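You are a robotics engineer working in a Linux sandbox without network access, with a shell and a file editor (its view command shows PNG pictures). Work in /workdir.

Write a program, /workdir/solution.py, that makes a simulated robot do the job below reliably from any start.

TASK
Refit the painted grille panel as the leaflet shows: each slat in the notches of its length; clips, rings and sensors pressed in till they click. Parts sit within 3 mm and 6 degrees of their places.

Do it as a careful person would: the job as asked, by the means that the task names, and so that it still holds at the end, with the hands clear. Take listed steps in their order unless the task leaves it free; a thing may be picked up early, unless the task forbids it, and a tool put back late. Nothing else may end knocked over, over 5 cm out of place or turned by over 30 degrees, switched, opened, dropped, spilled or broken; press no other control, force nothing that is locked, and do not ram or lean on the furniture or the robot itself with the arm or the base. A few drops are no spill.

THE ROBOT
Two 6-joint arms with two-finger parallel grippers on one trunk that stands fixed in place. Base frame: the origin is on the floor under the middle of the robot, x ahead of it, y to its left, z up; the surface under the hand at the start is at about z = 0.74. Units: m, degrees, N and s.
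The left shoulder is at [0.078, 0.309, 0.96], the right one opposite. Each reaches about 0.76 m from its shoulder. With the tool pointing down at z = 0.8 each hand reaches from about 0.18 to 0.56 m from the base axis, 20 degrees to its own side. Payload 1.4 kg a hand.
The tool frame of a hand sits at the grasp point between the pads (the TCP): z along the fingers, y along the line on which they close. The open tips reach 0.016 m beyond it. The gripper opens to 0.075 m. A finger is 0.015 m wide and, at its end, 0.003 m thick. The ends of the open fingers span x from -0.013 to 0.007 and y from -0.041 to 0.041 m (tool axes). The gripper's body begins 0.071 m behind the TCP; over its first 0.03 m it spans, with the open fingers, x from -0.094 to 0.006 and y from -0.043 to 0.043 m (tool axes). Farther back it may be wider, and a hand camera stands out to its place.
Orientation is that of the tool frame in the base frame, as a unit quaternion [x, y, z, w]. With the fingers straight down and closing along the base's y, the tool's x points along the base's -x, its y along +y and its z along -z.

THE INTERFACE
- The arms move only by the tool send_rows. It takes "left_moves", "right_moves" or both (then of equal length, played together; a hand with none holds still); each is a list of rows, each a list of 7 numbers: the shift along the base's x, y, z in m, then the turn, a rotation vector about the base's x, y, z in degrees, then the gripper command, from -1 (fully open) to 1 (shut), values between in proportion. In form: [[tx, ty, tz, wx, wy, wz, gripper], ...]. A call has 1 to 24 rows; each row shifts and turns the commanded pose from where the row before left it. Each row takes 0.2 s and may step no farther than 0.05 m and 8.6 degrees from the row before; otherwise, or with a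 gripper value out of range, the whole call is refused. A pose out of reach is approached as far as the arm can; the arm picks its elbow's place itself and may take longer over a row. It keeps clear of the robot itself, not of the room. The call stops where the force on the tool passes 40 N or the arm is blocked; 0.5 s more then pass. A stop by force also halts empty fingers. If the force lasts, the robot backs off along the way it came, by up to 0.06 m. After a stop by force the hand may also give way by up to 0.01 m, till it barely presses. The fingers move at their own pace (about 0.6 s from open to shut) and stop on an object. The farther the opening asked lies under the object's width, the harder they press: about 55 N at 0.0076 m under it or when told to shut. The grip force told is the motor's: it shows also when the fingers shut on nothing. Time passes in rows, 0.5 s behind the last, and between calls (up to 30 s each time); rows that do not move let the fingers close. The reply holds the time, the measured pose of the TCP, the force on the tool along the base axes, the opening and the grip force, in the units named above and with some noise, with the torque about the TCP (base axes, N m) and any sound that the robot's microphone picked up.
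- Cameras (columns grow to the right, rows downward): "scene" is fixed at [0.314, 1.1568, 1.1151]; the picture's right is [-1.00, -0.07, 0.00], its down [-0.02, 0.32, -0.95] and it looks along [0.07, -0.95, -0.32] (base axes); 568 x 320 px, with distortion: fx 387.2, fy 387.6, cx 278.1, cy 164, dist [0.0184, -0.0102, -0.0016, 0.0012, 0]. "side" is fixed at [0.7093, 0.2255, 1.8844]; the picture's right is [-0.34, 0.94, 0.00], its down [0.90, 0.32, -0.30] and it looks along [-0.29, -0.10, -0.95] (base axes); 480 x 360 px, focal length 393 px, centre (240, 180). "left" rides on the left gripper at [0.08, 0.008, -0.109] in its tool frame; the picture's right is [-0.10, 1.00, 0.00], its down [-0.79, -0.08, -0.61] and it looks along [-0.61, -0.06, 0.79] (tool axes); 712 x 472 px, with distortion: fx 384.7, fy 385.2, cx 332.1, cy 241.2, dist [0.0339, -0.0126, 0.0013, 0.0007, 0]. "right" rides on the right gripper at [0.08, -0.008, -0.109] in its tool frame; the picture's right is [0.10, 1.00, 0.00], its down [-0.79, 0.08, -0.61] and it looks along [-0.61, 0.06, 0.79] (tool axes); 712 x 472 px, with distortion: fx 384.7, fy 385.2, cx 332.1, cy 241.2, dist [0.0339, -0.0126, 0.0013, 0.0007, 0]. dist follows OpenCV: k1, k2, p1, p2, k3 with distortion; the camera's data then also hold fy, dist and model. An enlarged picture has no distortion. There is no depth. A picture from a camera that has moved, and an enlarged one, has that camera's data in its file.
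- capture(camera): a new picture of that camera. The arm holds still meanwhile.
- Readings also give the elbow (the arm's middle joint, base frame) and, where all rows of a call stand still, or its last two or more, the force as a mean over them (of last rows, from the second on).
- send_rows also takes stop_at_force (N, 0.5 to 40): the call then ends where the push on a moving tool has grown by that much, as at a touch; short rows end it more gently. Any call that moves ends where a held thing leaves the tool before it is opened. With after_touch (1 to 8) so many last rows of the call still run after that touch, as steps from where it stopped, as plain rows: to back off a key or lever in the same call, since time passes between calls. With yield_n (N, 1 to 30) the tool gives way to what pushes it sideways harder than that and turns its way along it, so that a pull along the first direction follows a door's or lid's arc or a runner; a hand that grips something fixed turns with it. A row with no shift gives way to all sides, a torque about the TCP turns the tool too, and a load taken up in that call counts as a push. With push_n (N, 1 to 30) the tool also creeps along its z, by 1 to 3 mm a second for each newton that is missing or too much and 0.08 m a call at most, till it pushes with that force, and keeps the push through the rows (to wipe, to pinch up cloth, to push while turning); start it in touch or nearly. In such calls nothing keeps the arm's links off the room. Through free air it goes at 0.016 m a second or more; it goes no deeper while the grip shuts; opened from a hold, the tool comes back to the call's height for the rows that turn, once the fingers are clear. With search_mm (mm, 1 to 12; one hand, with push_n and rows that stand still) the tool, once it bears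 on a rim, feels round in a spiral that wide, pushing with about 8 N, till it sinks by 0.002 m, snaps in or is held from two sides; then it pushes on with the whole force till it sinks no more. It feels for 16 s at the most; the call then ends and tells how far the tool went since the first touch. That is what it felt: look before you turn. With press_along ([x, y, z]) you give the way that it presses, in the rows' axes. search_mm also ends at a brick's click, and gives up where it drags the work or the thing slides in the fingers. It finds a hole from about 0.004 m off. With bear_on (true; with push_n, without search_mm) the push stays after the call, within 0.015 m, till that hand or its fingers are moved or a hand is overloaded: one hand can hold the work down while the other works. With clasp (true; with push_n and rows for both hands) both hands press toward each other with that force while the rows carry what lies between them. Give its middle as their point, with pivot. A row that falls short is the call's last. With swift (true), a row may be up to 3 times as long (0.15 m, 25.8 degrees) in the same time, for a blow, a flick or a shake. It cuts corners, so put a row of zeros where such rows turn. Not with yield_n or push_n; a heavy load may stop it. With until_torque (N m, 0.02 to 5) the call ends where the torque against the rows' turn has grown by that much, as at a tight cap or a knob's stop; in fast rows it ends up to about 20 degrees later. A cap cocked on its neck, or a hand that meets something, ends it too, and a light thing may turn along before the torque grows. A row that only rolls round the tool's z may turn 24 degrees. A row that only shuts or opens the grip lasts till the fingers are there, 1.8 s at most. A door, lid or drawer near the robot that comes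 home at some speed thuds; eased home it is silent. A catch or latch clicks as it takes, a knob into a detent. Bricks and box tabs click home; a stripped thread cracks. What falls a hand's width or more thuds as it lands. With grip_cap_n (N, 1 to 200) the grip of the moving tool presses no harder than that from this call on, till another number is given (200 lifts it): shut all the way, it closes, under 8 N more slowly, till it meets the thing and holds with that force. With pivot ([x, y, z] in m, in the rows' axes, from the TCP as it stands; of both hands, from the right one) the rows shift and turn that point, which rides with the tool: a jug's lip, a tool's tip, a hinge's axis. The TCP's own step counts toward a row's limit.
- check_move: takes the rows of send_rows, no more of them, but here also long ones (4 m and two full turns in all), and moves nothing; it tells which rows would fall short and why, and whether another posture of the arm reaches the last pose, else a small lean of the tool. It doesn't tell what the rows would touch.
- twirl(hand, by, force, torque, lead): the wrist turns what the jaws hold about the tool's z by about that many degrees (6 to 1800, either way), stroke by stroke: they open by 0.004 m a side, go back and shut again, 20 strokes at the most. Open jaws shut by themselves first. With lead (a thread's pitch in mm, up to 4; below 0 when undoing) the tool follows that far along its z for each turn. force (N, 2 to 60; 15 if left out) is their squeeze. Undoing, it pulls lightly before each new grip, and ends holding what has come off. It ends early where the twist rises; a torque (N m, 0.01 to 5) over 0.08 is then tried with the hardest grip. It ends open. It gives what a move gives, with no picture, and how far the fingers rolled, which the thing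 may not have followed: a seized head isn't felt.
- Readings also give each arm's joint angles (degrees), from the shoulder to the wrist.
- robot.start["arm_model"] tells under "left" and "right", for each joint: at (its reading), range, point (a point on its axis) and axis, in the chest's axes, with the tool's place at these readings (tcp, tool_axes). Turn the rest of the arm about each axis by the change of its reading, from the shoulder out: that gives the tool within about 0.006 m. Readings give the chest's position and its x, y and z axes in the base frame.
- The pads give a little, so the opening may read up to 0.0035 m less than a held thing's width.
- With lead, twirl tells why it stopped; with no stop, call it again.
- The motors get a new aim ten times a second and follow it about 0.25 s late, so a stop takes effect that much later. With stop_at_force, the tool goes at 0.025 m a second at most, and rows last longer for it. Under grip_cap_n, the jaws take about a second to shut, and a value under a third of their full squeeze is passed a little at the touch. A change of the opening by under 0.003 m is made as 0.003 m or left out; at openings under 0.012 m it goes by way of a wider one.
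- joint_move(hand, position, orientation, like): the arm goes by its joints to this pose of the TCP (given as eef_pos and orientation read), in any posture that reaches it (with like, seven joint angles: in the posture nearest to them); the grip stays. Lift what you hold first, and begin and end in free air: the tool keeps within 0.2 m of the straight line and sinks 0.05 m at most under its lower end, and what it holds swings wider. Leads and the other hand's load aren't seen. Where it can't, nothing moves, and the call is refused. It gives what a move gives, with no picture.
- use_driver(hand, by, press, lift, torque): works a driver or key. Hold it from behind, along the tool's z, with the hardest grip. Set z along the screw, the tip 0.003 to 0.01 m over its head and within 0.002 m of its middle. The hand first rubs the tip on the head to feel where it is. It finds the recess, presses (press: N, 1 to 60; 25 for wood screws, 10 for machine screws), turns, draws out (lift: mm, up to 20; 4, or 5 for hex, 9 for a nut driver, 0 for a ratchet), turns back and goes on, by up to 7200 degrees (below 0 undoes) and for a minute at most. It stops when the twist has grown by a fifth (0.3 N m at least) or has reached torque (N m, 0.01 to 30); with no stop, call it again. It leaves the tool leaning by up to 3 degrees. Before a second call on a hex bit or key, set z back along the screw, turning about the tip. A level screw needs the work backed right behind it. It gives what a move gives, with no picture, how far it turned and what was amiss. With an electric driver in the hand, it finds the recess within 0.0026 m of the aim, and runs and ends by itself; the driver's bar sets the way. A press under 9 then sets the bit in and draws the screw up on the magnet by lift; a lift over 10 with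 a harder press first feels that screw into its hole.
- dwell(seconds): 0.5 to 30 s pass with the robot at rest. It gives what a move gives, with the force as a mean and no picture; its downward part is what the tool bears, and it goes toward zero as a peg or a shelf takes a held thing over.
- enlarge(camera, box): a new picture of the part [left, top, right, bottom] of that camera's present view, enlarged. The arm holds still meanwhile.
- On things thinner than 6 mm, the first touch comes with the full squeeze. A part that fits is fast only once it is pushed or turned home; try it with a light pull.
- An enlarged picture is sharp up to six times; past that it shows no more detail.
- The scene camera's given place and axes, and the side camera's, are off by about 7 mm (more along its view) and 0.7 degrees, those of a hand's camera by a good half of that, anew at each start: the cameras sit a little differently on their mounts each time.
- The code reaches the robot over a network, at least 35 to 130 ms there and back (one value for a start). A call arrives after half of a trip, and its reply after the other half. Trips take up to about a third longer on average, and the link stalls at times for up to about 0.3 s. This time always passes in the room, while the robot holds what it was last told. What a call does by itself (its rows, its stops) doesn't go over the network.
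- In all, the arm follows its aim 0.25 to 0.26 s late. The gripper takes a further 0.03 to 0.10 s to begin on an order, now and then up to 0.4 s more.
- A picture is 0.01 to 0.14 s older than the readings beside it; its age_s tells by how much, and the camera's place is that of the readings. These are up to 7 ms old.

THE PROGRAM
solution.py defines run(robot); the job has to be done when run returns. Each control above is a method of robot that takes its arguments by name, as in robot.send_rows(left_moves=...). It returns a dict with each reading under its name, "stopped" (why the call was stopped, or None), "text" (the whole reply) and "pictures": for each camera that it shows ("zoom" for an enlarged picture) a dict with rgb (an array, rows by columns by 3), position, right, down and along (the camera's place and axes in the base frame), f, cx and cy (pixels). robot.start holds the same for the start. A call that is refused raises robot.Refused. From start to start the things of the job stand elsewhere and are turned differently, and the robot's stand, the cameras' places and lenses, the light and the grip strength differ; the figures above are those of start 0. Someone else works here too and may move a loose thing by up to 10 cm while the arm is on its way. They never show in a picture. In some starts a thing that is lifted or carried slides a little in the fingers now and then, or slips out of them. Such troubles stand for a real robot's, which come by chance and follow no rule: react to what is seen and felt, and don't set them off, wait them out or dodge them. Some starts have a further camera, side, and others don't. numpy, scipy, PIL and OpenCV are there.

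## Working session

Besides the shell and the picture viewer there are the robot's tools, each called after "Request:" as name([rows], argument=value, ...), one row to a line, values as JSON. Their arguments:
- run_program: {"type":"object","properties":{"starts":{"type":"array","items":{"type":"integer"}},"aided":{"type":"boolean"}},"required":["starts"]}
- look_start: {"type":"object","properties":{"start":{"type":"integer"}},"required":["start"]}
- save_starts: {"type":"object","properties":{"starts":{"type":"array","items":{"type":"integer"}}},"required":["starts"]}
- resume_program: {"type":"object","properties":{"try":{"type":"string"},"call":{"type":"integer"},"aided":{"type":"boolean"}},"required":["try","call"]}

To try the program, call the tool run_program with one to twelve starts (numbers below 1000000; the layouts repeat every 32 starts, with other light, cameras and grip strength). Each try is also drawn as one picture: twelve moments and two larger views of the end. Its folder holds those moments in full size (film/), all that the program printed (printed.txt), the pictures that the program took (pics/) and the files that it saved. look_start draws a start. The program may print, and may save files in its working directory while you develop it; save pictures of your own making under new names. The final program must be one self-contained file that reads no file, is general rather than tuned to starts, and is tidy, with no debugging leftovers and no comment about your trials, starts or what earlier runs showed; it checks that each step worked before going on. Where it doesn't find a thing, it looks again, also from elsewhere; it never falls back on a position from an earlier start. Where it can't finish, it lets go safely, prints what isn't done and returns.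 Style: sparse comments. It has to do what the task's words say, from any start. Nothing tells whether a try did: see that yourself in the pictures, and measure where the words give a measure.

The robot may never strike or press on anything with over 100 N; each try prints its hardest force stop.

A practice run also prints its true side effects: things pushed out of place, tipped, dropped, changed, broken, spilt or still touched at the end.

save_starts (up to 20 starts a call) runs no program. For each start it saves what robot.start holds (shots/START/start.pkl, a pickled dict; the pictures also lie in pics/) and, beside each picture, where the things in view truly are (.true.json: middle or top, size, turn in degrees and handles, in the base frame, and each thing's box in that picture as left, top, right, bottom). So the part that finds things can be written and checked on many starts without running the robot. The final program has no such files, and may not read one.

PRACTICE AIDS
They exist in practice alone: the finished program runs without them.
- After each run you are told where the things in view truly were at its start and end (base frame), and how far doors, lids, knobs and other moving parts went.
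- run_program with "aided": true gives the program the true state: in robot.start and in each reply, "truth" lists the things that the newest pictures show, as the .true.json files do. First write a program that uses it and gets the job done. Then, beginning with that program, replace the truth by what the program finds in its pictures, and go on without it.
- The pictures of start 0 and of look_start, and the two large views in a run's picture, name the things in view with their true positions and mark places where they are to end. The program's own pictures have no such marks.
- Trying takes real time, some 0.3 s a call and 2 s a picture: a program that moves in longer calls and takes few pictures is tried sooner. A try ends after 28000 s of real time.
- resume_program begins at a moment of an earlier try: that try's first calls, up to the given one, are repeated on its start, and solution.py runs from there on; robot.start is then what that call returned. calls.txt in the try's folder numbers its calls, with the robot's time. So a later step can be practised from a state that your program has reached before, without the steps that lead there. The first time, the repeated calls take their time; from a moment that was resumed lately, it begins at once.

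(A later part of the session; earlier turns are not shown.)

Request:
run_program(starts=[16,17,18,19,20,21,22,23,24,25,26,27])

```text
start 16: the program ran to its end; ended at 923 s after 543 calls; force stops 0; side effects: none; picture: runs/023_start16/film.png
truly, at the start (base frame, m): shortest slat middle [0.299, -0.101, 0.751], turned -91.0 degrees; short slat middle [0.211, 0.216, 0.751], turned -87.0 degrees; long slat middle [0.247, -0.024, 0.751], turned -87.0 degrees; longest slat middle [0.281, 0.255, 0.751], turned -85.0 degrees; side trim middle [0.245, 0.49, 0.748], turned 22.0 degrees; fog light middle [0.426, 0.422, 0.757], turned -98.0 degrees; side trim middle [0.366, -0.394, 0.748], turned 90.0 degrees; fog light middle [0.557, -0.005, 0.757], turned -165.0 degrees; fog light ring middle [0.612, 0.491, 0.747], turned -135.0 degrees; fog light ring middle [0.503, -0.398, 0.747], turned 46.0 degrees; parking sensor middle [0.447, 0.572, 0.753], turned -119.0 degrees; parking sensor middle [0.385, 0.516, 0.753], turned -173.0 degrees; push clip middle [0.66, -0.126, 0.749], turned 159.0 degrees; push clip middle [0.546, -0.167, 0.749], turned -167.0 degrees; push clip middle [0.217, -0.205, 0.749], turned 148.0 degrees; push clip middle [0.215, -0.263, 0.749], turned -115.0 degrees
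truly, at the end (base frame, m): shortest slat middle [0.392, 0.1, 0.771], turned -89.0 degrees; short slat middle [0.418, 0.099, 0.771], turned -90.0 degrees; long slat middle [0.444, 0.101, 0.771], turned -90.0 degrees; longest slat middle [0.47, 0.101, 0.771], turned -90.0 degrees; side trim middle [0.43, 0.21, 0.778], turned -75.0 degrees; fog light middle [0.451, 0.281, 0.771], turned -97.0 degrees; side trim middle [0.432, -0.01, 0.778], turned 76.0 degrees; fog light middle [0.454, -0.081, 0.771], turned 167.0 degrees; fog light ring middle [0.451, 0.281, 0.777], turned -155.0 degrees; fog light ring middle [0.454, -0.081, 0.777], turned 48.0 degrees; parking sensor middle [0.385, 0.265, 0.767], turned -119.0 degrees; parking sensor middle [0.388, -0.067, 0.767], turned -151.0 degrees; push clip middle [0.487, 0.224, 0.776], turned -169.0 degrees; push clip middle [0.373, 0.195, 0.776], turned 174.0 degrees; push clip middle [0.488, -0.024, 0.776], turned -176.0 degrees; push clip middle [0.374, 0.004, 0.776], turned -174.0 degrees
Trying again: a side trim slipped out of the fingers.
All parts are fitted.

start 17: the program ran to its end; ended at 1757 s after 1066 calls; force stops 0; side effects: none; picture: runs/023_start17/film.png
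truly, at the start (base frame, m): shortest slat middle [0.382, 0.083, 0.751], turned -83.0 degrees; short slat middle [0.356, 0.43, 0.751], turned -102.0 degrees; long slat middle [0.333, 0.102, 0.751], turned -90.0 degrees; longest slat middle [0.294, 0.265, 0.751], turned -94.0 degrees; side trim middle [0.484, 0.66, 0.748], turned -7.0 degrees; fog light middle [0.66, 0.669, 0.757], turned -131.0 degrees; side trim middle [0.44, -0.066, 0.748], turned -105.0 degrees; fog light middle [0.601, -0.219, 0.757], turned 116.0 degrees; fog light ring middle [0.681, 0.464, 0.747], turned 131.0 degrees; fog light ring middle [0.578, -0.062, 0.747], turned -11.0 degrees; parking sensor middle [0.77, 0.495, 0.753], turned 4.0 degrees; parking sensor middle [0.354, 0.588, 0.753], turned 109.0 degrees; push clip middle [0.68, -0.126, 0.749], turned 97.0 degrees; push clip middle [0.339, -0.119, 0.749], turned 107.0 degrees; push clip middle [0.363, -0.2, 0.749], turned -79.0 degrees; push clip middle [0.491, -0.22, 0.749], turned -144.0 degrees
truly, at the end (base frame, m): shortest slat middle [0.491, 0.249, 0.771], turned 90.0 degrees; short slat middle [0.516, 0.25, 0.771], turned -90.0 degrees; long slat middle [0.543, 0.25, 0.771], turned -90.0 degrees; longest slat middle [0.569, 0.249, 0.771], turned -90.0 degrees; side trim middle [0.53, 0.14, 0.778], turned -104.0 degrees; fog light middle [0.552, 0.431, 0.771], turned -159.0 degrees; side trim middle [0.53, 0.36, 0.778], turned -76.0 degrees; fog light middle [0.552, 0.069, 0.771], turned 155.0 degrees; fog light ring middle [0.552, 0.431, 0.777], turned 132.0 degrees; fog light ring middle [0.552, 0.069, 0.777], turned 9.0 degrees; parking sensor middle [0.77, 0.495, 0.753], turned 4.0 degrees; parking sensor middle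 [0.486, 0.084, 0.767], turned 159.0 degrees; push clip middle [0.587, 0.374, 0.776], turned 160.0 degrees; push clip middle [0.587, 0.125, 0.776], turned -170.0 degrees; push clip middle [0.473, 0.154, 0.776], turned 179.0 degrees; push clip middle [0.473, 0.345, 0.776], turned -146.0 degrees
Trying again: a side trim slipped out of the fingers.
Trying again: a push clip isn't where it was.
Trying again: a push clip was put back.
Trying again: a parking sensor can't be reached as planned.
Trying again: a parking sensor lies where it can't be touched.
Trying again: a parking sensor can't be reached as planned.
Trying again: a parking sensor lies where it can't be touched.
Trying again: a parking sensor lies where it can't be touched.
Trying again: a parking sensor lies where it can't be touched.
Trying again: a parking sensor lies where it can't be touched.
Trying again: a parking sensor lies where it can't be touched.
Trying again: a parking sensor lay where it couldn't be taken.
Trying again: a parking sensor lay where it couldn't be taken.
Trying again: a parking sensor lay where it couldn't be taken.
Trying again: a parking sensor isn't where it was.
Trying again: a parking sensor lay where it couldn't be taken.
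Trying again: a parking sensor lay where it couldn't be taken.
Trying again: a parking sensor lay where it couldn't be taken.
Trying again: a parking sensor lies where it can't be touched.
Trying again: a parking sensor can't be reached as planned.
Stopped: a parking sensor can't be found or fitted.
Not fitted: 1 x parking sensor.

start 18: the program ran to its end; ended at 960 s after 593 calls; force stops 0; side effects: none; picture: runs/023_start18/film.png
truly, at the start (base frame, m): shortest slat middle [0.21, 0.071, 0.751], turned -79.0 degrees; short slat middle [0.244, 0.334, 0.751], turned 101.0 degrees; long slat middle [0.259, 0.027, 0.751], turned -90.0 degrees; longest slat middle [0.309, 0.295, 0.751], turned 81.0 degrees; side trim middle [0.514, 0.501, 0.748], turned -76.0 degrees; fog light middle [0.226, 0.572, 0.757], turned 79.0 degrees; side trim middle [0.293, -0.179, 0.748], turned -6.0 degrees; fog light middle [0.632, -0.129, 0.757], turned -160.0 degrees; fog light ring middle [0.319, 0.506, 0.747], turned -49.0 degrees; fog light ring middle [0.511, -0.321, 0.747], turned 145.0 degrees; parking sensor middle [0.542, 0.572, 0.753], turned 8.0 degrees; parking sensor middle [0.562, 0.296, 0.753], turned 122.0 degrees; push clip middle [0.647, -0.245, 0.749], turned -91.0 degrees; push clip middle [0.51, -0.109, 0.749], turned -99.0 degrees; push clip middle [0.319, -0.017, 0.749], turned 133.0 degrees; push clip middle [0.509, -0.162, 0.749], turned 135.0 degrees
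truly, at the end (base frame, m): shortest slat middle [0.391, 0.149, 0.771], turned -90.0 degrees; short slat middle [0.417, 0.149, 0.771], turned 90.0 degrees; long slat middle [0.442, 0.15, 0.771], turned -89.0 degrees; longest slat middle [0.468, 0.15, 0.771], turned -89.0 degrees; side trim middle [0.429, 0.26, 0.778], turned -75.0 degrees; fog light middle [0.45, 0.331, 0.771], turned 80.0 degrees; side trim middle [0.431, 0.04, 0.778], turned 76.0 degrees; fog light middle [0.454, -0.031, 0.771], turned -178.0 degrees; fog light ring middle [0.45, 0.331, 0.777], turned -49.0 degrees; fog light ring middle [0.454, -0.031, 0.777], turned -120.0 degrees; parking sensor middle [0.387, -0.017, 0.767], turned 118.0 degrees; parking sensor middle [0.384, 0.315, 0.767], turned 62.0 degrees; push clip middle [0.374, 0.053, 0.776], turned -168.0 degrees; push clip middle [0.488, 0.026, 0.776], turned 127.0 degrees; push clip middle [0.486, 0.274, 0.776], turned -170.0 degrees; clip block middle [0.415, -0.24, 0.748], turned -90.0 degrees
All parts are fitted.

start 19: the program ran to its end; ended at 1841 s after 940 calls; force stops 0; side effects: none; picture: runs/023_start19/film.png
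truly, at the start (base frame, m): shortest slat middle [0.339, 0.044, 0.751], turned -84.0 degrees; short slat middle [0.292, 0.348, 0.751], turned -62.0 degrees; long slat middle [0.254, 0.117, 0.751], turned -97.0 degrees; longest slat middle [0.611, 0.357, 0.751], turned 97.0 degrees; side trim middle [0.437, 0.704, 0.748], turned -2.0 degrees; fog light middle [0.487, 0.553, 0.757], turned -112.0 degrees; side trim middle [0.444, -0.027, 0.748], turned -99.0 degrees; fog light middle [0.618, 0.115, 0.757], turned 100.0 degrees; fog light ring middle [0.661, 0.611, 0.747], turned 11.0 degrees; fog light ring middle [0.649, 0.008, 0.747], turned 139.0 degrees; parking sensor middle [0.274, 0.612, 0.753], turned 114.0 degrees; parking sensor middle [0.402, 0.532, 0.753], turned 98.0 degrees; push clip middle [0.498, -0.223, 0.749], turned -140.0 degrees; push clip middle [0.56, -0.105, 0.749], turned 1.0 degrees; push clip middle [0.25, -0.043, 0.749], turned 76.0 degrees; push clip middle [0.41, -0.134, 0.756], turned -155.0 degrees
truly, at the end (base frame, m): shortest slat middle [0.442, 0.248, 0.771], turned 90.0 degrees; short slat middle [0.468, 0.249, 0.771], turned -89.0 degrees; long slat middle [0.493, 0.25, 0.771], turned -89.0 degrees; longest slat middle [0.519, 0.249, 0.771], turned -89.0 degrees; side trim middle [0.482, 0.139, 0.778], turned -103.0 degrees; fog light middle [0.544, 0.547, 0.757], turned -112.0 degrees; side trim middle [0.48, 0.36, 0.778], turned -75.0 degrees; fog light middle [0.618, 0.115, 0.757], turned 100.0 degrees; fog light ring middle [0.661, 0.611, 0.747], turned 11.0 degrees; fog light ring middle [0.649, 0.008, 0.747], turned 139.0 degrees; parking sensor middle [0.274, 0.612, 0.753], turned 114.0 degrees; parking sensor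 middle [0.402, 0.532, 0.753], turned 98.0 degrees; push clip middle [0.536, 0.374, 0.776], turned 169.0 degrees; push clip middle [0.422, 0.344, 0.776], turned 110.0 degrees; push clip middle [0.424, 0.153, 0.776], turned 171.0 degrees; push clip middle [0.414, -0.097, 0.756], turned -156.0 degrees
Trying again: a push clip isn't where it was.
Trying again: a push clip lay where it couldn't be taken.
Trying again: a push clip isn't where it was.
Trying again: a push clip lay where it couldn't be taken.
Trying again: a push clip lay where it couldn't be taken.
Trying again: a push clip isn't where it was.
Trying again: a push clip lay where it couldn't be taken.
Trying again: a push clip isn't where it was.
Trying again: a push clip isn't where it was.
Trying again: a push clip lay where it couldn't be taken.
Trying again: a push clip can't be reached as planned.
Trying again: a push clip lay where it couldn't be taken.
Trying again: a push clip wasn't gripped.
Trying again: a push clip wasn't gripped.
Trying again: a push clip isn't where it was.
Trying again: a push clip wasn't gripped.
Trying again: a push clip isn't where it was.
Trying again: a push clip lay where it couldn't be taken.
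Trying again: a push clip isn't where it was.
Stopped: a push clip can't be found or fitted.
Not fitted: 1 x push clip, 2 x fog light, 2 x fog light ring, 2 x parking sensor.

start 20: the program ran to its end; ended at 985 s after 525 calls; force stops 0; side effects: none; picture: runs/023_start20/film.png
truly, at the start (base frame, m): shortest slat middle [0.329, -0.067, 0.751], turned -86.0 degrees; short slat middle [0.271, 0.115, 0.751], turned -86.0 degrees; long slat middle [0.506, -0.23, 0.751], turned 175.0 degrees; longest slat middle [0.36, 0.231, 0.751], turned 95.0 degrees; side trim middle [0.417, 0.424, 0.748], turned -54.0 degrees; fog light middle [0.738, 0.464, 0.757], turned -74.0 degrees; side trim middle [0.442, -0.429, 0.748], turned -54.0 degrees; fog light middle [0.31, -0.369, 0.757], turned 87.0 degrees; fog light ring middle [0.468, 0.538, 0.747], turned -177.0 degrees; fog light ring middle [0.292, -0.247, 0.747], turned 72.0 degrees; parking sensor middle [0.601, 0.496, 0.753], turned 44.0 degrees; parking sensor middle [0.571, 0.384, 0.753], turned 132.0 degrees; push clip middle [0.64, -0.15, 0.749], turned 49.0 degrees; push clip middle [0.584, -0.055, 0.749], turned 76.0 degrees; push clip middle [0.69, -0.283, 0.749], turned 100.0 degrees; push clip middle [0.691, -0.086, 0.749], turned 123.0 degrees
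truly, at the end (base frame, m): shortest slat middle [0.441, 0.101, 0.771], turned -90.0 degrees; short slat middle [0.468, 0.101, 0.771], turned -90.0 degrees; long slat middle [0.493, 0.102, 0.771], turned -90.0 degrees; longest slat middle [0.519, 0.102, 0.771], turned 90.0 degrees; side trim middle [0.48, 0.211, 0.778], turned -75.0 degrees; fog light middle [0.738, 0.464, 0.757], turned -74.0 degrees; side trim middle [0.481, -0.009, 0.778], turned -104.0 degrees; fog light middle [0.31, -0.369, 0.757], turned 87.0 degrees; fog light ring middle [0.468, 0.538, 0.747], turned -177.0 degrees; fog light ring middle [0.292, -0.247, 0.747], turned 72.0 degrees; parking sensor middle [0.601, 0.496, 0.753], turned 44.0 degrees; parking sensor middle [0.571, 0.384, 0.753], turned 132.0 degrees; push clip middle [0.424, 0.005, 0.776], turned 161.0 degrees; push clip middle [0.538, -0.023, 0.776], turned -91.0 degrees; push clip middle [0.807, -0.289, 0.752], turned 135.0 degrees; push clip middle [0.423, 0.196, 0.776], turned 155.0 degrees
Trying again: a longest slat slipped out of the fingers.
Trying again: a longest slat slipped out of the fingers.
Trying again: a push clip wasn't gripped.
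Trying again: a push clip was put back.
Trying again: a push clip was put back.
Trying again: a push clip lies where it can't be touched.
Trying again: a push clip can't be reached as planned.
Trying again: a push clip lies where it can't be touched.
Trying again: a push clip lies where it can't be touched.
Trying again: a push clip can't be reached as planned.
Trying again: a push clip lies where it can't be touched.
Trying again: a push clip wasn't gripped.
Trying again: a push clip can't be reached as planned.
Trying again: a push clip lies where it can't be touched.
Trying again: a push clip can't be reached as planned.
Trying again: a push clip lies where it can't be touched.
Trying again: a push clip can't be reached as planned.
Trying again: a push clip lies where it can't be touched.
Trying again: a push clip can't be reached as planned.
Trying again: a push clip lies where it can't be touched.
Trying again: a push clip wasn't gripped.
Trying again: a push clip lies where it can't be touched.
Stopped: a push clip can't be found or fitted.
Not fitted: 1 x push clip, 2 x fog light, 2 x fog light ring, 2 x parking sensor.

start 21: the program ran to its end; ended at 950 s after 577 calls; force stops 0; side effects: none; picture: runs/023_start21/film.png
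truly, at the start (base frame, m): shortest slat middle [0.267, 0.144, 0.751], turned -90.0 degrees; short slat middle [0.3, 0.417, 0.751], turned 92.0 degrees; long slat middle [0.366, 0.186, 0.751], turned 89.0 degrees; longest slat middle [0.335, 0.34, 0.751], turned -90.0 degrees; side trim middle [0.372, 0.596, 0.748], turned -111.0 degrees; fog light middle [0.506, 0.721, 0.757], turned 50.0 degrees; side trim middle [0.252, -0.177, 0.748], turned -7.0 degrees; fog light middle [0.573, -0.254, 0.757], turned 16.0 degrees; fog light ring middle [0.57, 0.573, 0.747], turned 59.0 degrees; fog light ring middle [0.669, -0.012, 0.747], turned -177.0 degrees; parking sensor middle [0.656, 0.609, 0.753], turned -138.0 degrees; parking sensor middle [0.595, 0.414, 0.753], turned 84.0 degrees; push clip middle [0.389, -0.227, 0.749], turned 10.0 degrees; push clip middle [0.601, -0.095, 0.749], turned -130.0 degrees; push clip middle [0.35, -0.059, 0.749], turned -135.0 degrees; push clip middle [0.284, -0.053, 0.749], turned -112.0 degrees
truly, at the end (base frame, m): shortest slat middle [0.442, 0.201, 0.771], turned -89.0 degrees; short slat middle [0.467, 0.201, 0.771], turned -89.0 degrees; long slat middle [0.492, 0.201, 0.771], turned 91.0 degrees; longest slat middle [0.519, 0.202, 0.771], turned 91.0 degrees; side trim middle [0.479, 0.311, 0.778], turned -75.0 degrees; fog light middle [0.499, 0.382, 0.771], turned 24.0 degrees; side trim middle [0.482, 0.091, 0.778], turned 77.0 degrees; fog light middle [0.504, 0.02, 0.771], turned 53.0 degrees; fog light ring middle [0.5, 0.382, 0.777], turned 49.0 degrees; fog light ring middle [0.504, 0.02, 0.777], turned 155.0 degrees; parking sensor middle [0.438, 0.034, 0.767], turned -166.0 degrees; parking sensor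 middle [0.434, 0.366, 0.767], turned 26.0 degrees; push clip middle [0.424, 0.104, 0.776], turned 159.0 degrees; push clip middle [0.535, 0.325, 0.776], turned 166.0 degrees; push clip middle [0.539, 0.077, 0.776], turned 165.0 degrees; push clip middle [0.422, 0.296, 0.776], turned 170.0 degrees
Trying again: a fog light isn't where it was.
All parts are fitted.

start 22: the program ran to its end; ended at 1338 s after 754 calls; force stops 0; side effects: none; picture: runs/023_start22/film.png
truly, at the start (base frame, m): shortest slat middle [0.285, -0.04, 0.751], turned -90.0 degrees; short slat middle [0.229, 0.221, 0.751], turned -111.0 degrees; long slat middle [0.227, -0.06, 0.751], turned -102.0 degrees; longest slat middle [0.311, 0.236, 0.751], turned -91.0 degrees; side trim middle [0.299, 0.416, 0.748], turned -85.0 degrees; fog light middle [0.655, 0.375, 0.757], turned -80.0 degrees; side trim middle [0.296, -0.211, 0.748], turned -90.0 degrees; fog light middle [0.326, -0.361, 0.757], turned -53.0 degrees; fog light ring middle [0.551, 0.504, 0.747], turned -115.0 degrees; fog light ring middle [0.433, -0.207, 0.747], turned -107.0 degrees; parking sensor middle [0.26, 0.368, 0.753], turned -90.0 degrees; parking sensor middle [0.245, 0.466, 0.753], turned -94.0 degrees; push clip middle [0.239, -0.259, 0.749], turned 22.0 degrees; push clip middle [0.319, -0.007, 0.749], turned -115.0 degrees; push clip middle [0.526, -0.125, 0.751], turned -19.0 degrees; push clip middle [0.663, -0.263, 0.749], turned 156.0 degrees
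truly, at the end (base frame, m): shortest slat middle [0.391, 0.101, 0.771], turned -90.0 degrees; short slat middle [0.418, 0.1, 0.771], turned -89.0 degrees; long slat middle [0.443, 0.102, 0.771], turned -90.0 degrees; longest slat middle [0.469, 0.102, 0.771], turned -89.0 degrees; side trim middle [0.429, 0.211, 0.778], turned -76.0 degrees; fog light middle [0.451, 0.281, 0.771], turned -85.0 degrees; side trim middle [0.432, -0.009, 0.778], turned -104.0 degrees; fog light middle [0.454, -0.08, 0.771], turned -57.0 degrees; fog light ring middle [0.451, 0.282, 0.777], turned 113.0 degrees; fog light ring middle [0.454, -0.08, 0.777], turned -108.0 degrees; parking sensor middle [0.385, 0.266, 0.767], turned -88.0 degrees; parking sensor middle [0.388, -0.066, 0.767], turned -66.0 degrees; push clip middle [0.488, -0.023, 0.776], turned 165.0 degrees; push clip middle [0.374, 0.005, 0.776], turned -143.0 degrees; push clip middle [0.487, 0.225, 0.776], turned 176.0 degrees; push clip middle [0.373, 0.196, 0.776], turned -148.0 degrees
Trying again: a longest slat slipped out of the fingers.
Trying again: a longest slat was put back.
Trying again: a push clip can't be reached as planned.
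Trying again: a push clip was put back.
Trying again: a push clip isn't where it was.
All parts are fitted.

start 23: the program ran to its end; ended at 1027 s after 624 calls; force stops 0; side effects: none; picture: runs/023_start23/film.png
truly, at the start (base frame, m): shortest slat middle [0.272, 0.075, 0.751], turned -84.0 degrees; short slat middle [0.421, 0.449, 0.751], turned -170.0 degrees; long slat middle [0.222, 0.044, 0.751], turned -94.0 degrees; longest slat middle [0.279, 0.346, 0.751], turned 91.0 degrees; side trim middle [0.33, 0.63, 0.748], turned -1.0 degrees; fog light middle [0.268, 0.567, 0.757], turned -148.0 degrees; side trim middle [0.267, -0.174, 0.748], turned -104.0 degrees; fog light middle [0.595, -0.224, 0.757], turned -88.0 degrees; fog light ring middle [0.434, 0.583, 0.747], turned -27.0 degrees; fog light ring middle [0.408, -0.154, 0.747], turned 66.0 degrees; parking sensor middle [0.579, 0.368, 0.753], turned -144.0 degrees; parking sensor middle [0.484, 0.507, 0.753], turned 158.0 degrees; push clip middle [0.501, -0.128, 0.749], turned 1.0 degrees; push clip middle [0.287, -0.319, 0.749], turned 23.0 degrees; push clip middle [0.536, -0.269, 0.749], turned 175.0 degrees; push clip middle [0.294, -0.261, 0.749], turned 23.0 degrees
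truly, at the end (base frame, m): shortest slat middle [0.391, 0.152, 0.771], turned -90.0 degrees; short slat middle [0.417, 0.152, 0.771], turned 90.0 degrees; long slat middle [0.443, 0.152, 0.771], turned -90.0 degrees; longest slat middle [0.469, 0.152, 0.771], turned -90.0 degrees; side trim middle [0.43, 0.261, 0.778], turned -76.0 degrees; fog light middle [0.452, 0.332, 0.771], turned -148.0 degrees; side trim middle [0.429, 0.041, 0.778], turned -104.0 degrees; fog light middle [0.452, -0.03, 0.771], turned -85.0 degrees; fog light ring middle [0.452, 0.332, 0.777], turned -16.0 degrees; fog light ring middle [0.452, -0.03, 0.777], turned -7.0 degrees; parking sensor middle [0.386, 0.317, 0.767], turned -44.0 degrees; parking sensor middle [0.386, -0.015, 0.767], turned 88.0 degrees; push clip middle [0.373, 0.055, 0.776], turned 153.0 degrees; push clip middle [0.487, 0.027, 0.776], turned -176.0 degrees; push clip middle [0.487, 0.275, 0.776], turned 175.0 degrees; push clip middle [0.373, 0.247, 0.776], turned -149.0 degrees
Trying again: a parking sensor can't be put in place with this hold.
Trying again: a parking sensor was put back.
All parts are fitted.

start 24: the program ran to its end; ended at 989 s after 584 calls; force stops 0; side effects: none; picture: runs/023_start24/film.png
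truly, at the start (base frame, m): shortest slat middle [0.36, -0.043, 0.751], turned -90.0 degrees; short slat middle [0.358, 0.222, 0.751], turned 85.0 degrees; long slat middle [0.3, -0.048, 0.751], turned 94.0 degrees; longest slat middle [0.312, 0.277, 0.751], turned -88.0 degrees; side trim middle [0.41, 0.468, 0.748], turned -151.0 degrees; fog light middle [0.699, 0.385, 0.757], turned 136.0 degrees; side trim middle [0.269, -0.32, 0.748], turned -173.0 degrees; fog light middle [0.606, 0.043, 0.757], turned 172.0 degrees; fog light ring middle [0.476, 0.598, 0.747], turned 168.0 degrees; fog light ring middle [0.475, -0.189, 0.747], turned 102.0 degrees; parking sensor middle [0.491, 0.449, 0.753], turned -111.0 degrees; parking sensor middle [0.578, 0.453, 0.753], turned 19.0 degrees; push clip middle [0.352, -0.232, 0.749], turned 146.0 degrees; push clip middle [0.707, -0.211, 0.749], turned 180.0 degrees; push clip middle [0.542, -0.176, 0.749], turned -130.0 degrees; push clip middle [0.401, -0.176, 0.749], turned 5.0 degrees
truly, at the end (base frame, m): shortest slat middle [0.441, 0.101, 0.771], turned -90.0 degrees; short slat middle [0.467, 0.101, 0.771], turned -90.0 degrees; long slat middle [0.493, 0.101, 0.771], turned 90.0 degrees; longest slat middle [0.518, 0.101, 0.771], turned 90.0 degrees; side trim middle [0.479, 0.211, 0.778], turned -75.0 degrees; fog light middle [0.5, 0.282, 0.771], turned 133.0 degrees; side trim middle [0.48, -0.01, 0.778], turned -104.0 degrees; fog light middle [0.503, -0.08, 0.771], turned 150.0 degrees; fog light ring middle [0.503, -0.08, 0.777], turned -132.0 degrees; parking sensor middle [0.435, 0.266, 0.767], turned -110.0 degrees; parking sensor middle [0.437, -0.066, 0.767], turned 169.0 degrees; push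 clip middle [0.537, -0.023, 0.776], turned 149.0 degrees; push clip middle [0.536, 0.225, 0.776], turned -175.0 degrees; push clip middle [0.422, 0.196, 0.776], turned -172.0 degrees; push clip middle [0.423, 0.004, 0.776], turned 177.0 degrees; clip block middle [0.465, -0.29, 0.748], turned -90.0 degrees
Trying again: a side trim can't be reached as planned.
All parts are fitted.

start 25: the program ran to its end; ended at 1069 s after 646 calls; force stops 0; side effects: none; picture: runs/023_start25/film.png
truly, at the start (base frame, m): shortest slat middle [0.282, -0.054, 0.751], turned -82.0 degrees; short slat middle [0.219, 0.222, 0.751], turned -94.0 degrees; long slat middle [0.236, -0.044, 0.751], turned -88.0 degrees; longest slat middle [0.283, 0.231, 0.751], turned -91.0 degrees; side trim middle [0.322, 0.235, 0.748], turned 177.0 degrees; fog light middle [0.364, 0.474, 0.757], turned -142.0 degrees; side trim middle [0.269, -0.195, 0.748], turned -96.0 degrees; fog light middle [0.47, -0.205, 0.757], turned 19.0 degrees; fog light ring middle [0.508, 0.427, 0.747], turned 91.0 degrees; fog light ring middle [0.624, -0.26, 0.747], turned 116.0 degrees; parking sensor middle [0.403, 0.403, 0.753], turned 5.0 degrees; parking sensor middle [0.459, 0.566, 0.753], turned 8.0 degrees; push clip middle [0.333, -0.077, 0.751], turned 160.0 degrees; push clip middle [0.441, -0.418, 0.749], turned 165.0 degrees; push clip middle [0.529, -0.297, 0.749], turned -58.0 degrees; push clip middle [0.258, -0.26, 0.749], turned 135.0 degrees
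truly, at the end (base frame, m): shortest slat middle [0.391, 0.101, 0.771], turned -89.0 degrees; short slat middle [0.417, 0.101, 0.771], turned -89.0 degrees; long slat middle [0.442, 0.102, 0.771], turned -89.0 degrees; longest slat middle [0.468, 0.102, 0.771], turned -89.0 degrees; side trim middle [0.429, 0.211, 0.778], turned 105.0 degrees; fog light middle [0.45, 0.282, 0.771], turned -141.0 degrees; side trim middle [0.432, -0.009, 0.778], turned -103.0 degrees; fog light middle [0.454, -0.08, 0.771], turned 17.0 degrees; fog light ring middle [0.45, 0.282, 0.777], turned 32.0 degrees; fog light ring middle [0.454, -0.08, 0.777], turned 117.0 degrees; parking sensor middle [0.388, -0.066, 0.767], turned -144.0 degrees; parking sensor middle [0.384, 0.266, 0.767], turned 79.0 degrees; push clip middle [0.488, -0.023, 0.776], turned -166.0 degrees; push clip middle [0.372, 0.196, 0.776], turned 168.0 degrees; push clip middle [0.374, 0.004, 0.776], turned 152.0 degrees; push clip middle [0.485, 0.226, 0.776], turned 155.0 degrees
Trying again: a long slat isn't where it was.
Trying again: a side trim wasn't gripped.
Trying again: a push clip can't be reached as planned.
Trying again: the hand finds no clear way.
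All parts are fitted.

start 26: the program ran to its end; ended at 1820 s after 1165 calls; force stops 0; side effects: none; picture: runs/023_start26/film.png
truly, at the start (base frame, m): shortest slat middle [0.341, 0.085, 0.751], turned -82.0 degrees; short slat middle [0.28, 0.418, 0.751], turned 104.0 degrees; long slat middle [0.256, 0.1, 0.751], turned -82.0 degrees; longest slat middle [0.353, 0.416, 0.751], turned -97.0 degrees; side trim middle [0.436, 0.569, 0.748], turned -87.0 degrees; fog light middle [0.507, 0.678, 0.757], turned -160.0 degrees; side trim middle [0.342, -0.266, 0.748], turned -140.0 degrees; fog light middle [0.297, -0.073, 0.757], turned -130.0 degrees; fog light ring middle [0.773, 0.487, 0.747], turned 169.0 degrees; fog light ring middle [0.608, -0.052, 0.747], turned -26.0 degrees; parking sensor middle [0.35, 0.705, 0.753], turned 50.0 degrees; parking sensor middle [0.598, 0.408, 0.753], turned 159.0 degrees; push clip middle [0.607, -0.16, 0.749], turned -41.0 degrees; push clip middle [0.476, -0.041, 0.749], turned 146.0 degrees; push clip middle [0.393, -0.05, 0.749], turned 48.0 degrees; push clip middle [0.274, -0.174, 0.749], turned -146.0 degrees
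truly, at the end (base frame, m): shortest slat middle [0.441, 0.25, 0.771], turned 90.0 degrees; short slat middle [0.467, 0.251, 0.771], turned 90.0 degrees; long slat middle [0.493, 0.25, 0.771], turned 90.0 degrees; longest slat middle [0.519, 0.25, 0.771], turned -90.0 degrees; side trim middle [0.48, 0.14, 0.778], turned -104.0 degrees; fog light middle [0.502, 0.07, 0.771], turned 164.0 degrees; side trim middle [0.48, 0.36, 0.778], turned -76.0 degrees; fog light middle [0.5, 0.431, 0.771], turned -130.0 degrees; fog light ring middle [0.773, 0.487, 0.747], turned 169.0 degrees; fog light ring middle [0.502, 0.069, 0.777], turned -23.0 degrees; parking sensor middle [0.35, 0.705, 0.753], turned 50.0 degrees; parking sensor middle [0.598, 0.408, 0.753], turned 159.0 degrees; push clip middle [0.423, 0.154, 0.776], turned 171.0 degrees; push clip middle [0.537, 0.126, 0.776], turned 155.0 degrees; push clip middle [0.422, 0.346, 0.776], turned 135.0 degrees; push clip middle [0.536, 0.375, 0.776], turned 111.0 degrees
Trying again: a fog light ring lies where it can't be touched.
Trying again: a fog light ring lies where it can't be touched.
Trying again: a fog light ring lies where it can't be touched.
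Trying again: a fog light ring lay where it couldn't be taken.
Trying again: a fog light ring lay where it couldn't be taken.
Trying again: a fog light ring lay where it couldn't be taken.
Trying again: a fog light ring lay where it couldn't be taken.
Trying again: a fog light ring lay where it couldn't be taken.
Trying again: a fog light ring lay where it couldn't be taken.
Trying again: a fog light ring lay where it couldn't be taken.
Trying again: a fog light ring lay where it couldn't be taken.
Trying again: a fog light ring lay where it couldn't be taken.
Trying again: a fog light ring lay where it couldn't be taken.
Trying again: a fog light ring lay where it couldn't be taken.
Trying again: a fog light ring lay where it couldn't be taken.
Trying again: a fog light ring lay where it couldn't be taken.
Trying again: a fog light ring lay where it couldn't be taken.
Stopped: a fog light ring can't be found or fitted.
Not fitted: 1 x fog light ring, 2 x parking sensor.

start 27: the program ran to its end; ended at 1166 s after 678 calls; force stops 0; side effects: none; picture: runs/023_start27/film.png
truly, at the start (base frame, m): shortest slat middle [0.394, 0.002, 0.751], turned -94.0 degrees; short slat middle [0.295, 0.302, 0.751], turned -87.0 degrees; long slat middle [0.336, -0.015, 0.751], turned -89.0 degrees; longest slat middle [0.379, 0.296, 0.751], turned -85.0 degrees; side trim middle [0.431, 0.496, 0.748], turned -94.0 degrees; fog light middle [0.658, 0.421, 0.757], turned 165.0 degrees; side trim middle [0.438, -0.172, 0.748], turned -85.0 degrees; fog light middle [0.725, -0.244, 0.757], turned -29.0 degrees; fog light ring middle [0.368, 0.597, 0.747], turned 123.0 degrees; fog light ring middle [0.664, 0.12, 0.747], turned -92.0 degrees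; parking sensor middle [0.574, 0.442, 0.753], turned -13.0 degrees; parking sensor middle [0.493, 0.419, 0.753], turned 177.0 degrees; push clip middle [0.381, -0.267, 0.749], turned 137.0 degrees; push clip middle [0.557, -0.139, 0.75], turned 84.0 degrees; push clip middle [0.717, -0.097, 0.749], turned 158.0 degrees; push clip middle [0.572, -0.174, 0.749], turned -167.0 degrees
truly, at the end (base frame, m): shortest slat middle [0.491, 0.151, 0.771], turned -90.0 degrees; short slat middle [0.517, 0.151, 0.771], turned 90.0 degrees; long slat middle [0.543, 0.15, 0.771], turned -90.0 degrees; longest slat middle [0.57, 0.15, 0.771], turned -90.0 degrees; side trim middle [0.531, 0.261, 0.778], turned -76.0 degrees; fog light middle [0.553, 0.332, 0.771], turned 158.0 degrees; side trim middle [0.53, 0.04, 0.778], turned -105.0 degrees; fog light middle [0.552, -0.03, 0.771], turned -31.0 degrees; fog light ring middle [0.553, 0.331, 0.777], turned -139.0 degrees; fog light ring middle [0.551, -0.031, 0.777], turned -80.0 degrees; parking sensor middle [0.487, 0.317, 0.767], turned 148.0 degrees; parking sensor middle [0.485, -0.015, 0.767], turned -22.0 degrees; push clip middle [0.474, 0.246, 0.776], turned -150.0 degrees; push clip middle [0.473, 0.055, 0.776], turned -110.0 degrees; push clip middle [0.587, 0.026, 0.776], turned -178.0 degrees; push clip middle [0.588, 0.274, 0.776], turned 164.0 degrees
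Trying again: a push clip was put back.
Trying again: a parking sensor can't be put in place with this hold.
Trying again: a parking sensor was put back.
Trying again: a parking sensor can't be put in place with this hold.
Trying again: a parking sensor was put back.
All parts are fitted.
```

```bash
cd /workdir && ls runs/023_start19 && ls runs/023_start19/pics | wc -l && wc -l src/*.py && cat build.py
```

```text
calls.txt
film
film.png
pics
printed.txt
solution.py
664
   108 src/a_geom.py
   356 src/b_shapes.py
   300 src/c_vision.py
   313 src/d_search.py
   267 src/e_arm.py
   106 src/f_plan.py
   264 src/g_bench.py
   168 src/h_grasp.py
   429 src/i_hands.py
   185 src/j_job.py
  2496 total
"""build.py [exp.py | final]: core.py for offline use; solution.py = core + harness + experiment, or the final program."""
import glob,sys,re
src=''.join(open(f).read() for f in sorted(glob.glob('/workdir/src/[a-z]_*.py')))
dev=src+open('/workdir/harness.py').read()
open('/workdir/core.py','w').write(dev)
if 'final' in sys.argv:
    out=''.join(l for l in src.splitlines(True) if not re.match(r'\s*(note|keep)\(',l) and not l.rstrip().endswith('# dev'))
    compile(out,'solution.py','exec')
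    open('/workdir/solution.py','w').write(out)
elif len(sys.argv)>1:
    open('/workdir/solution.py','w').write(dev+'\n\n'+open(sys.argv[1]).read())
```

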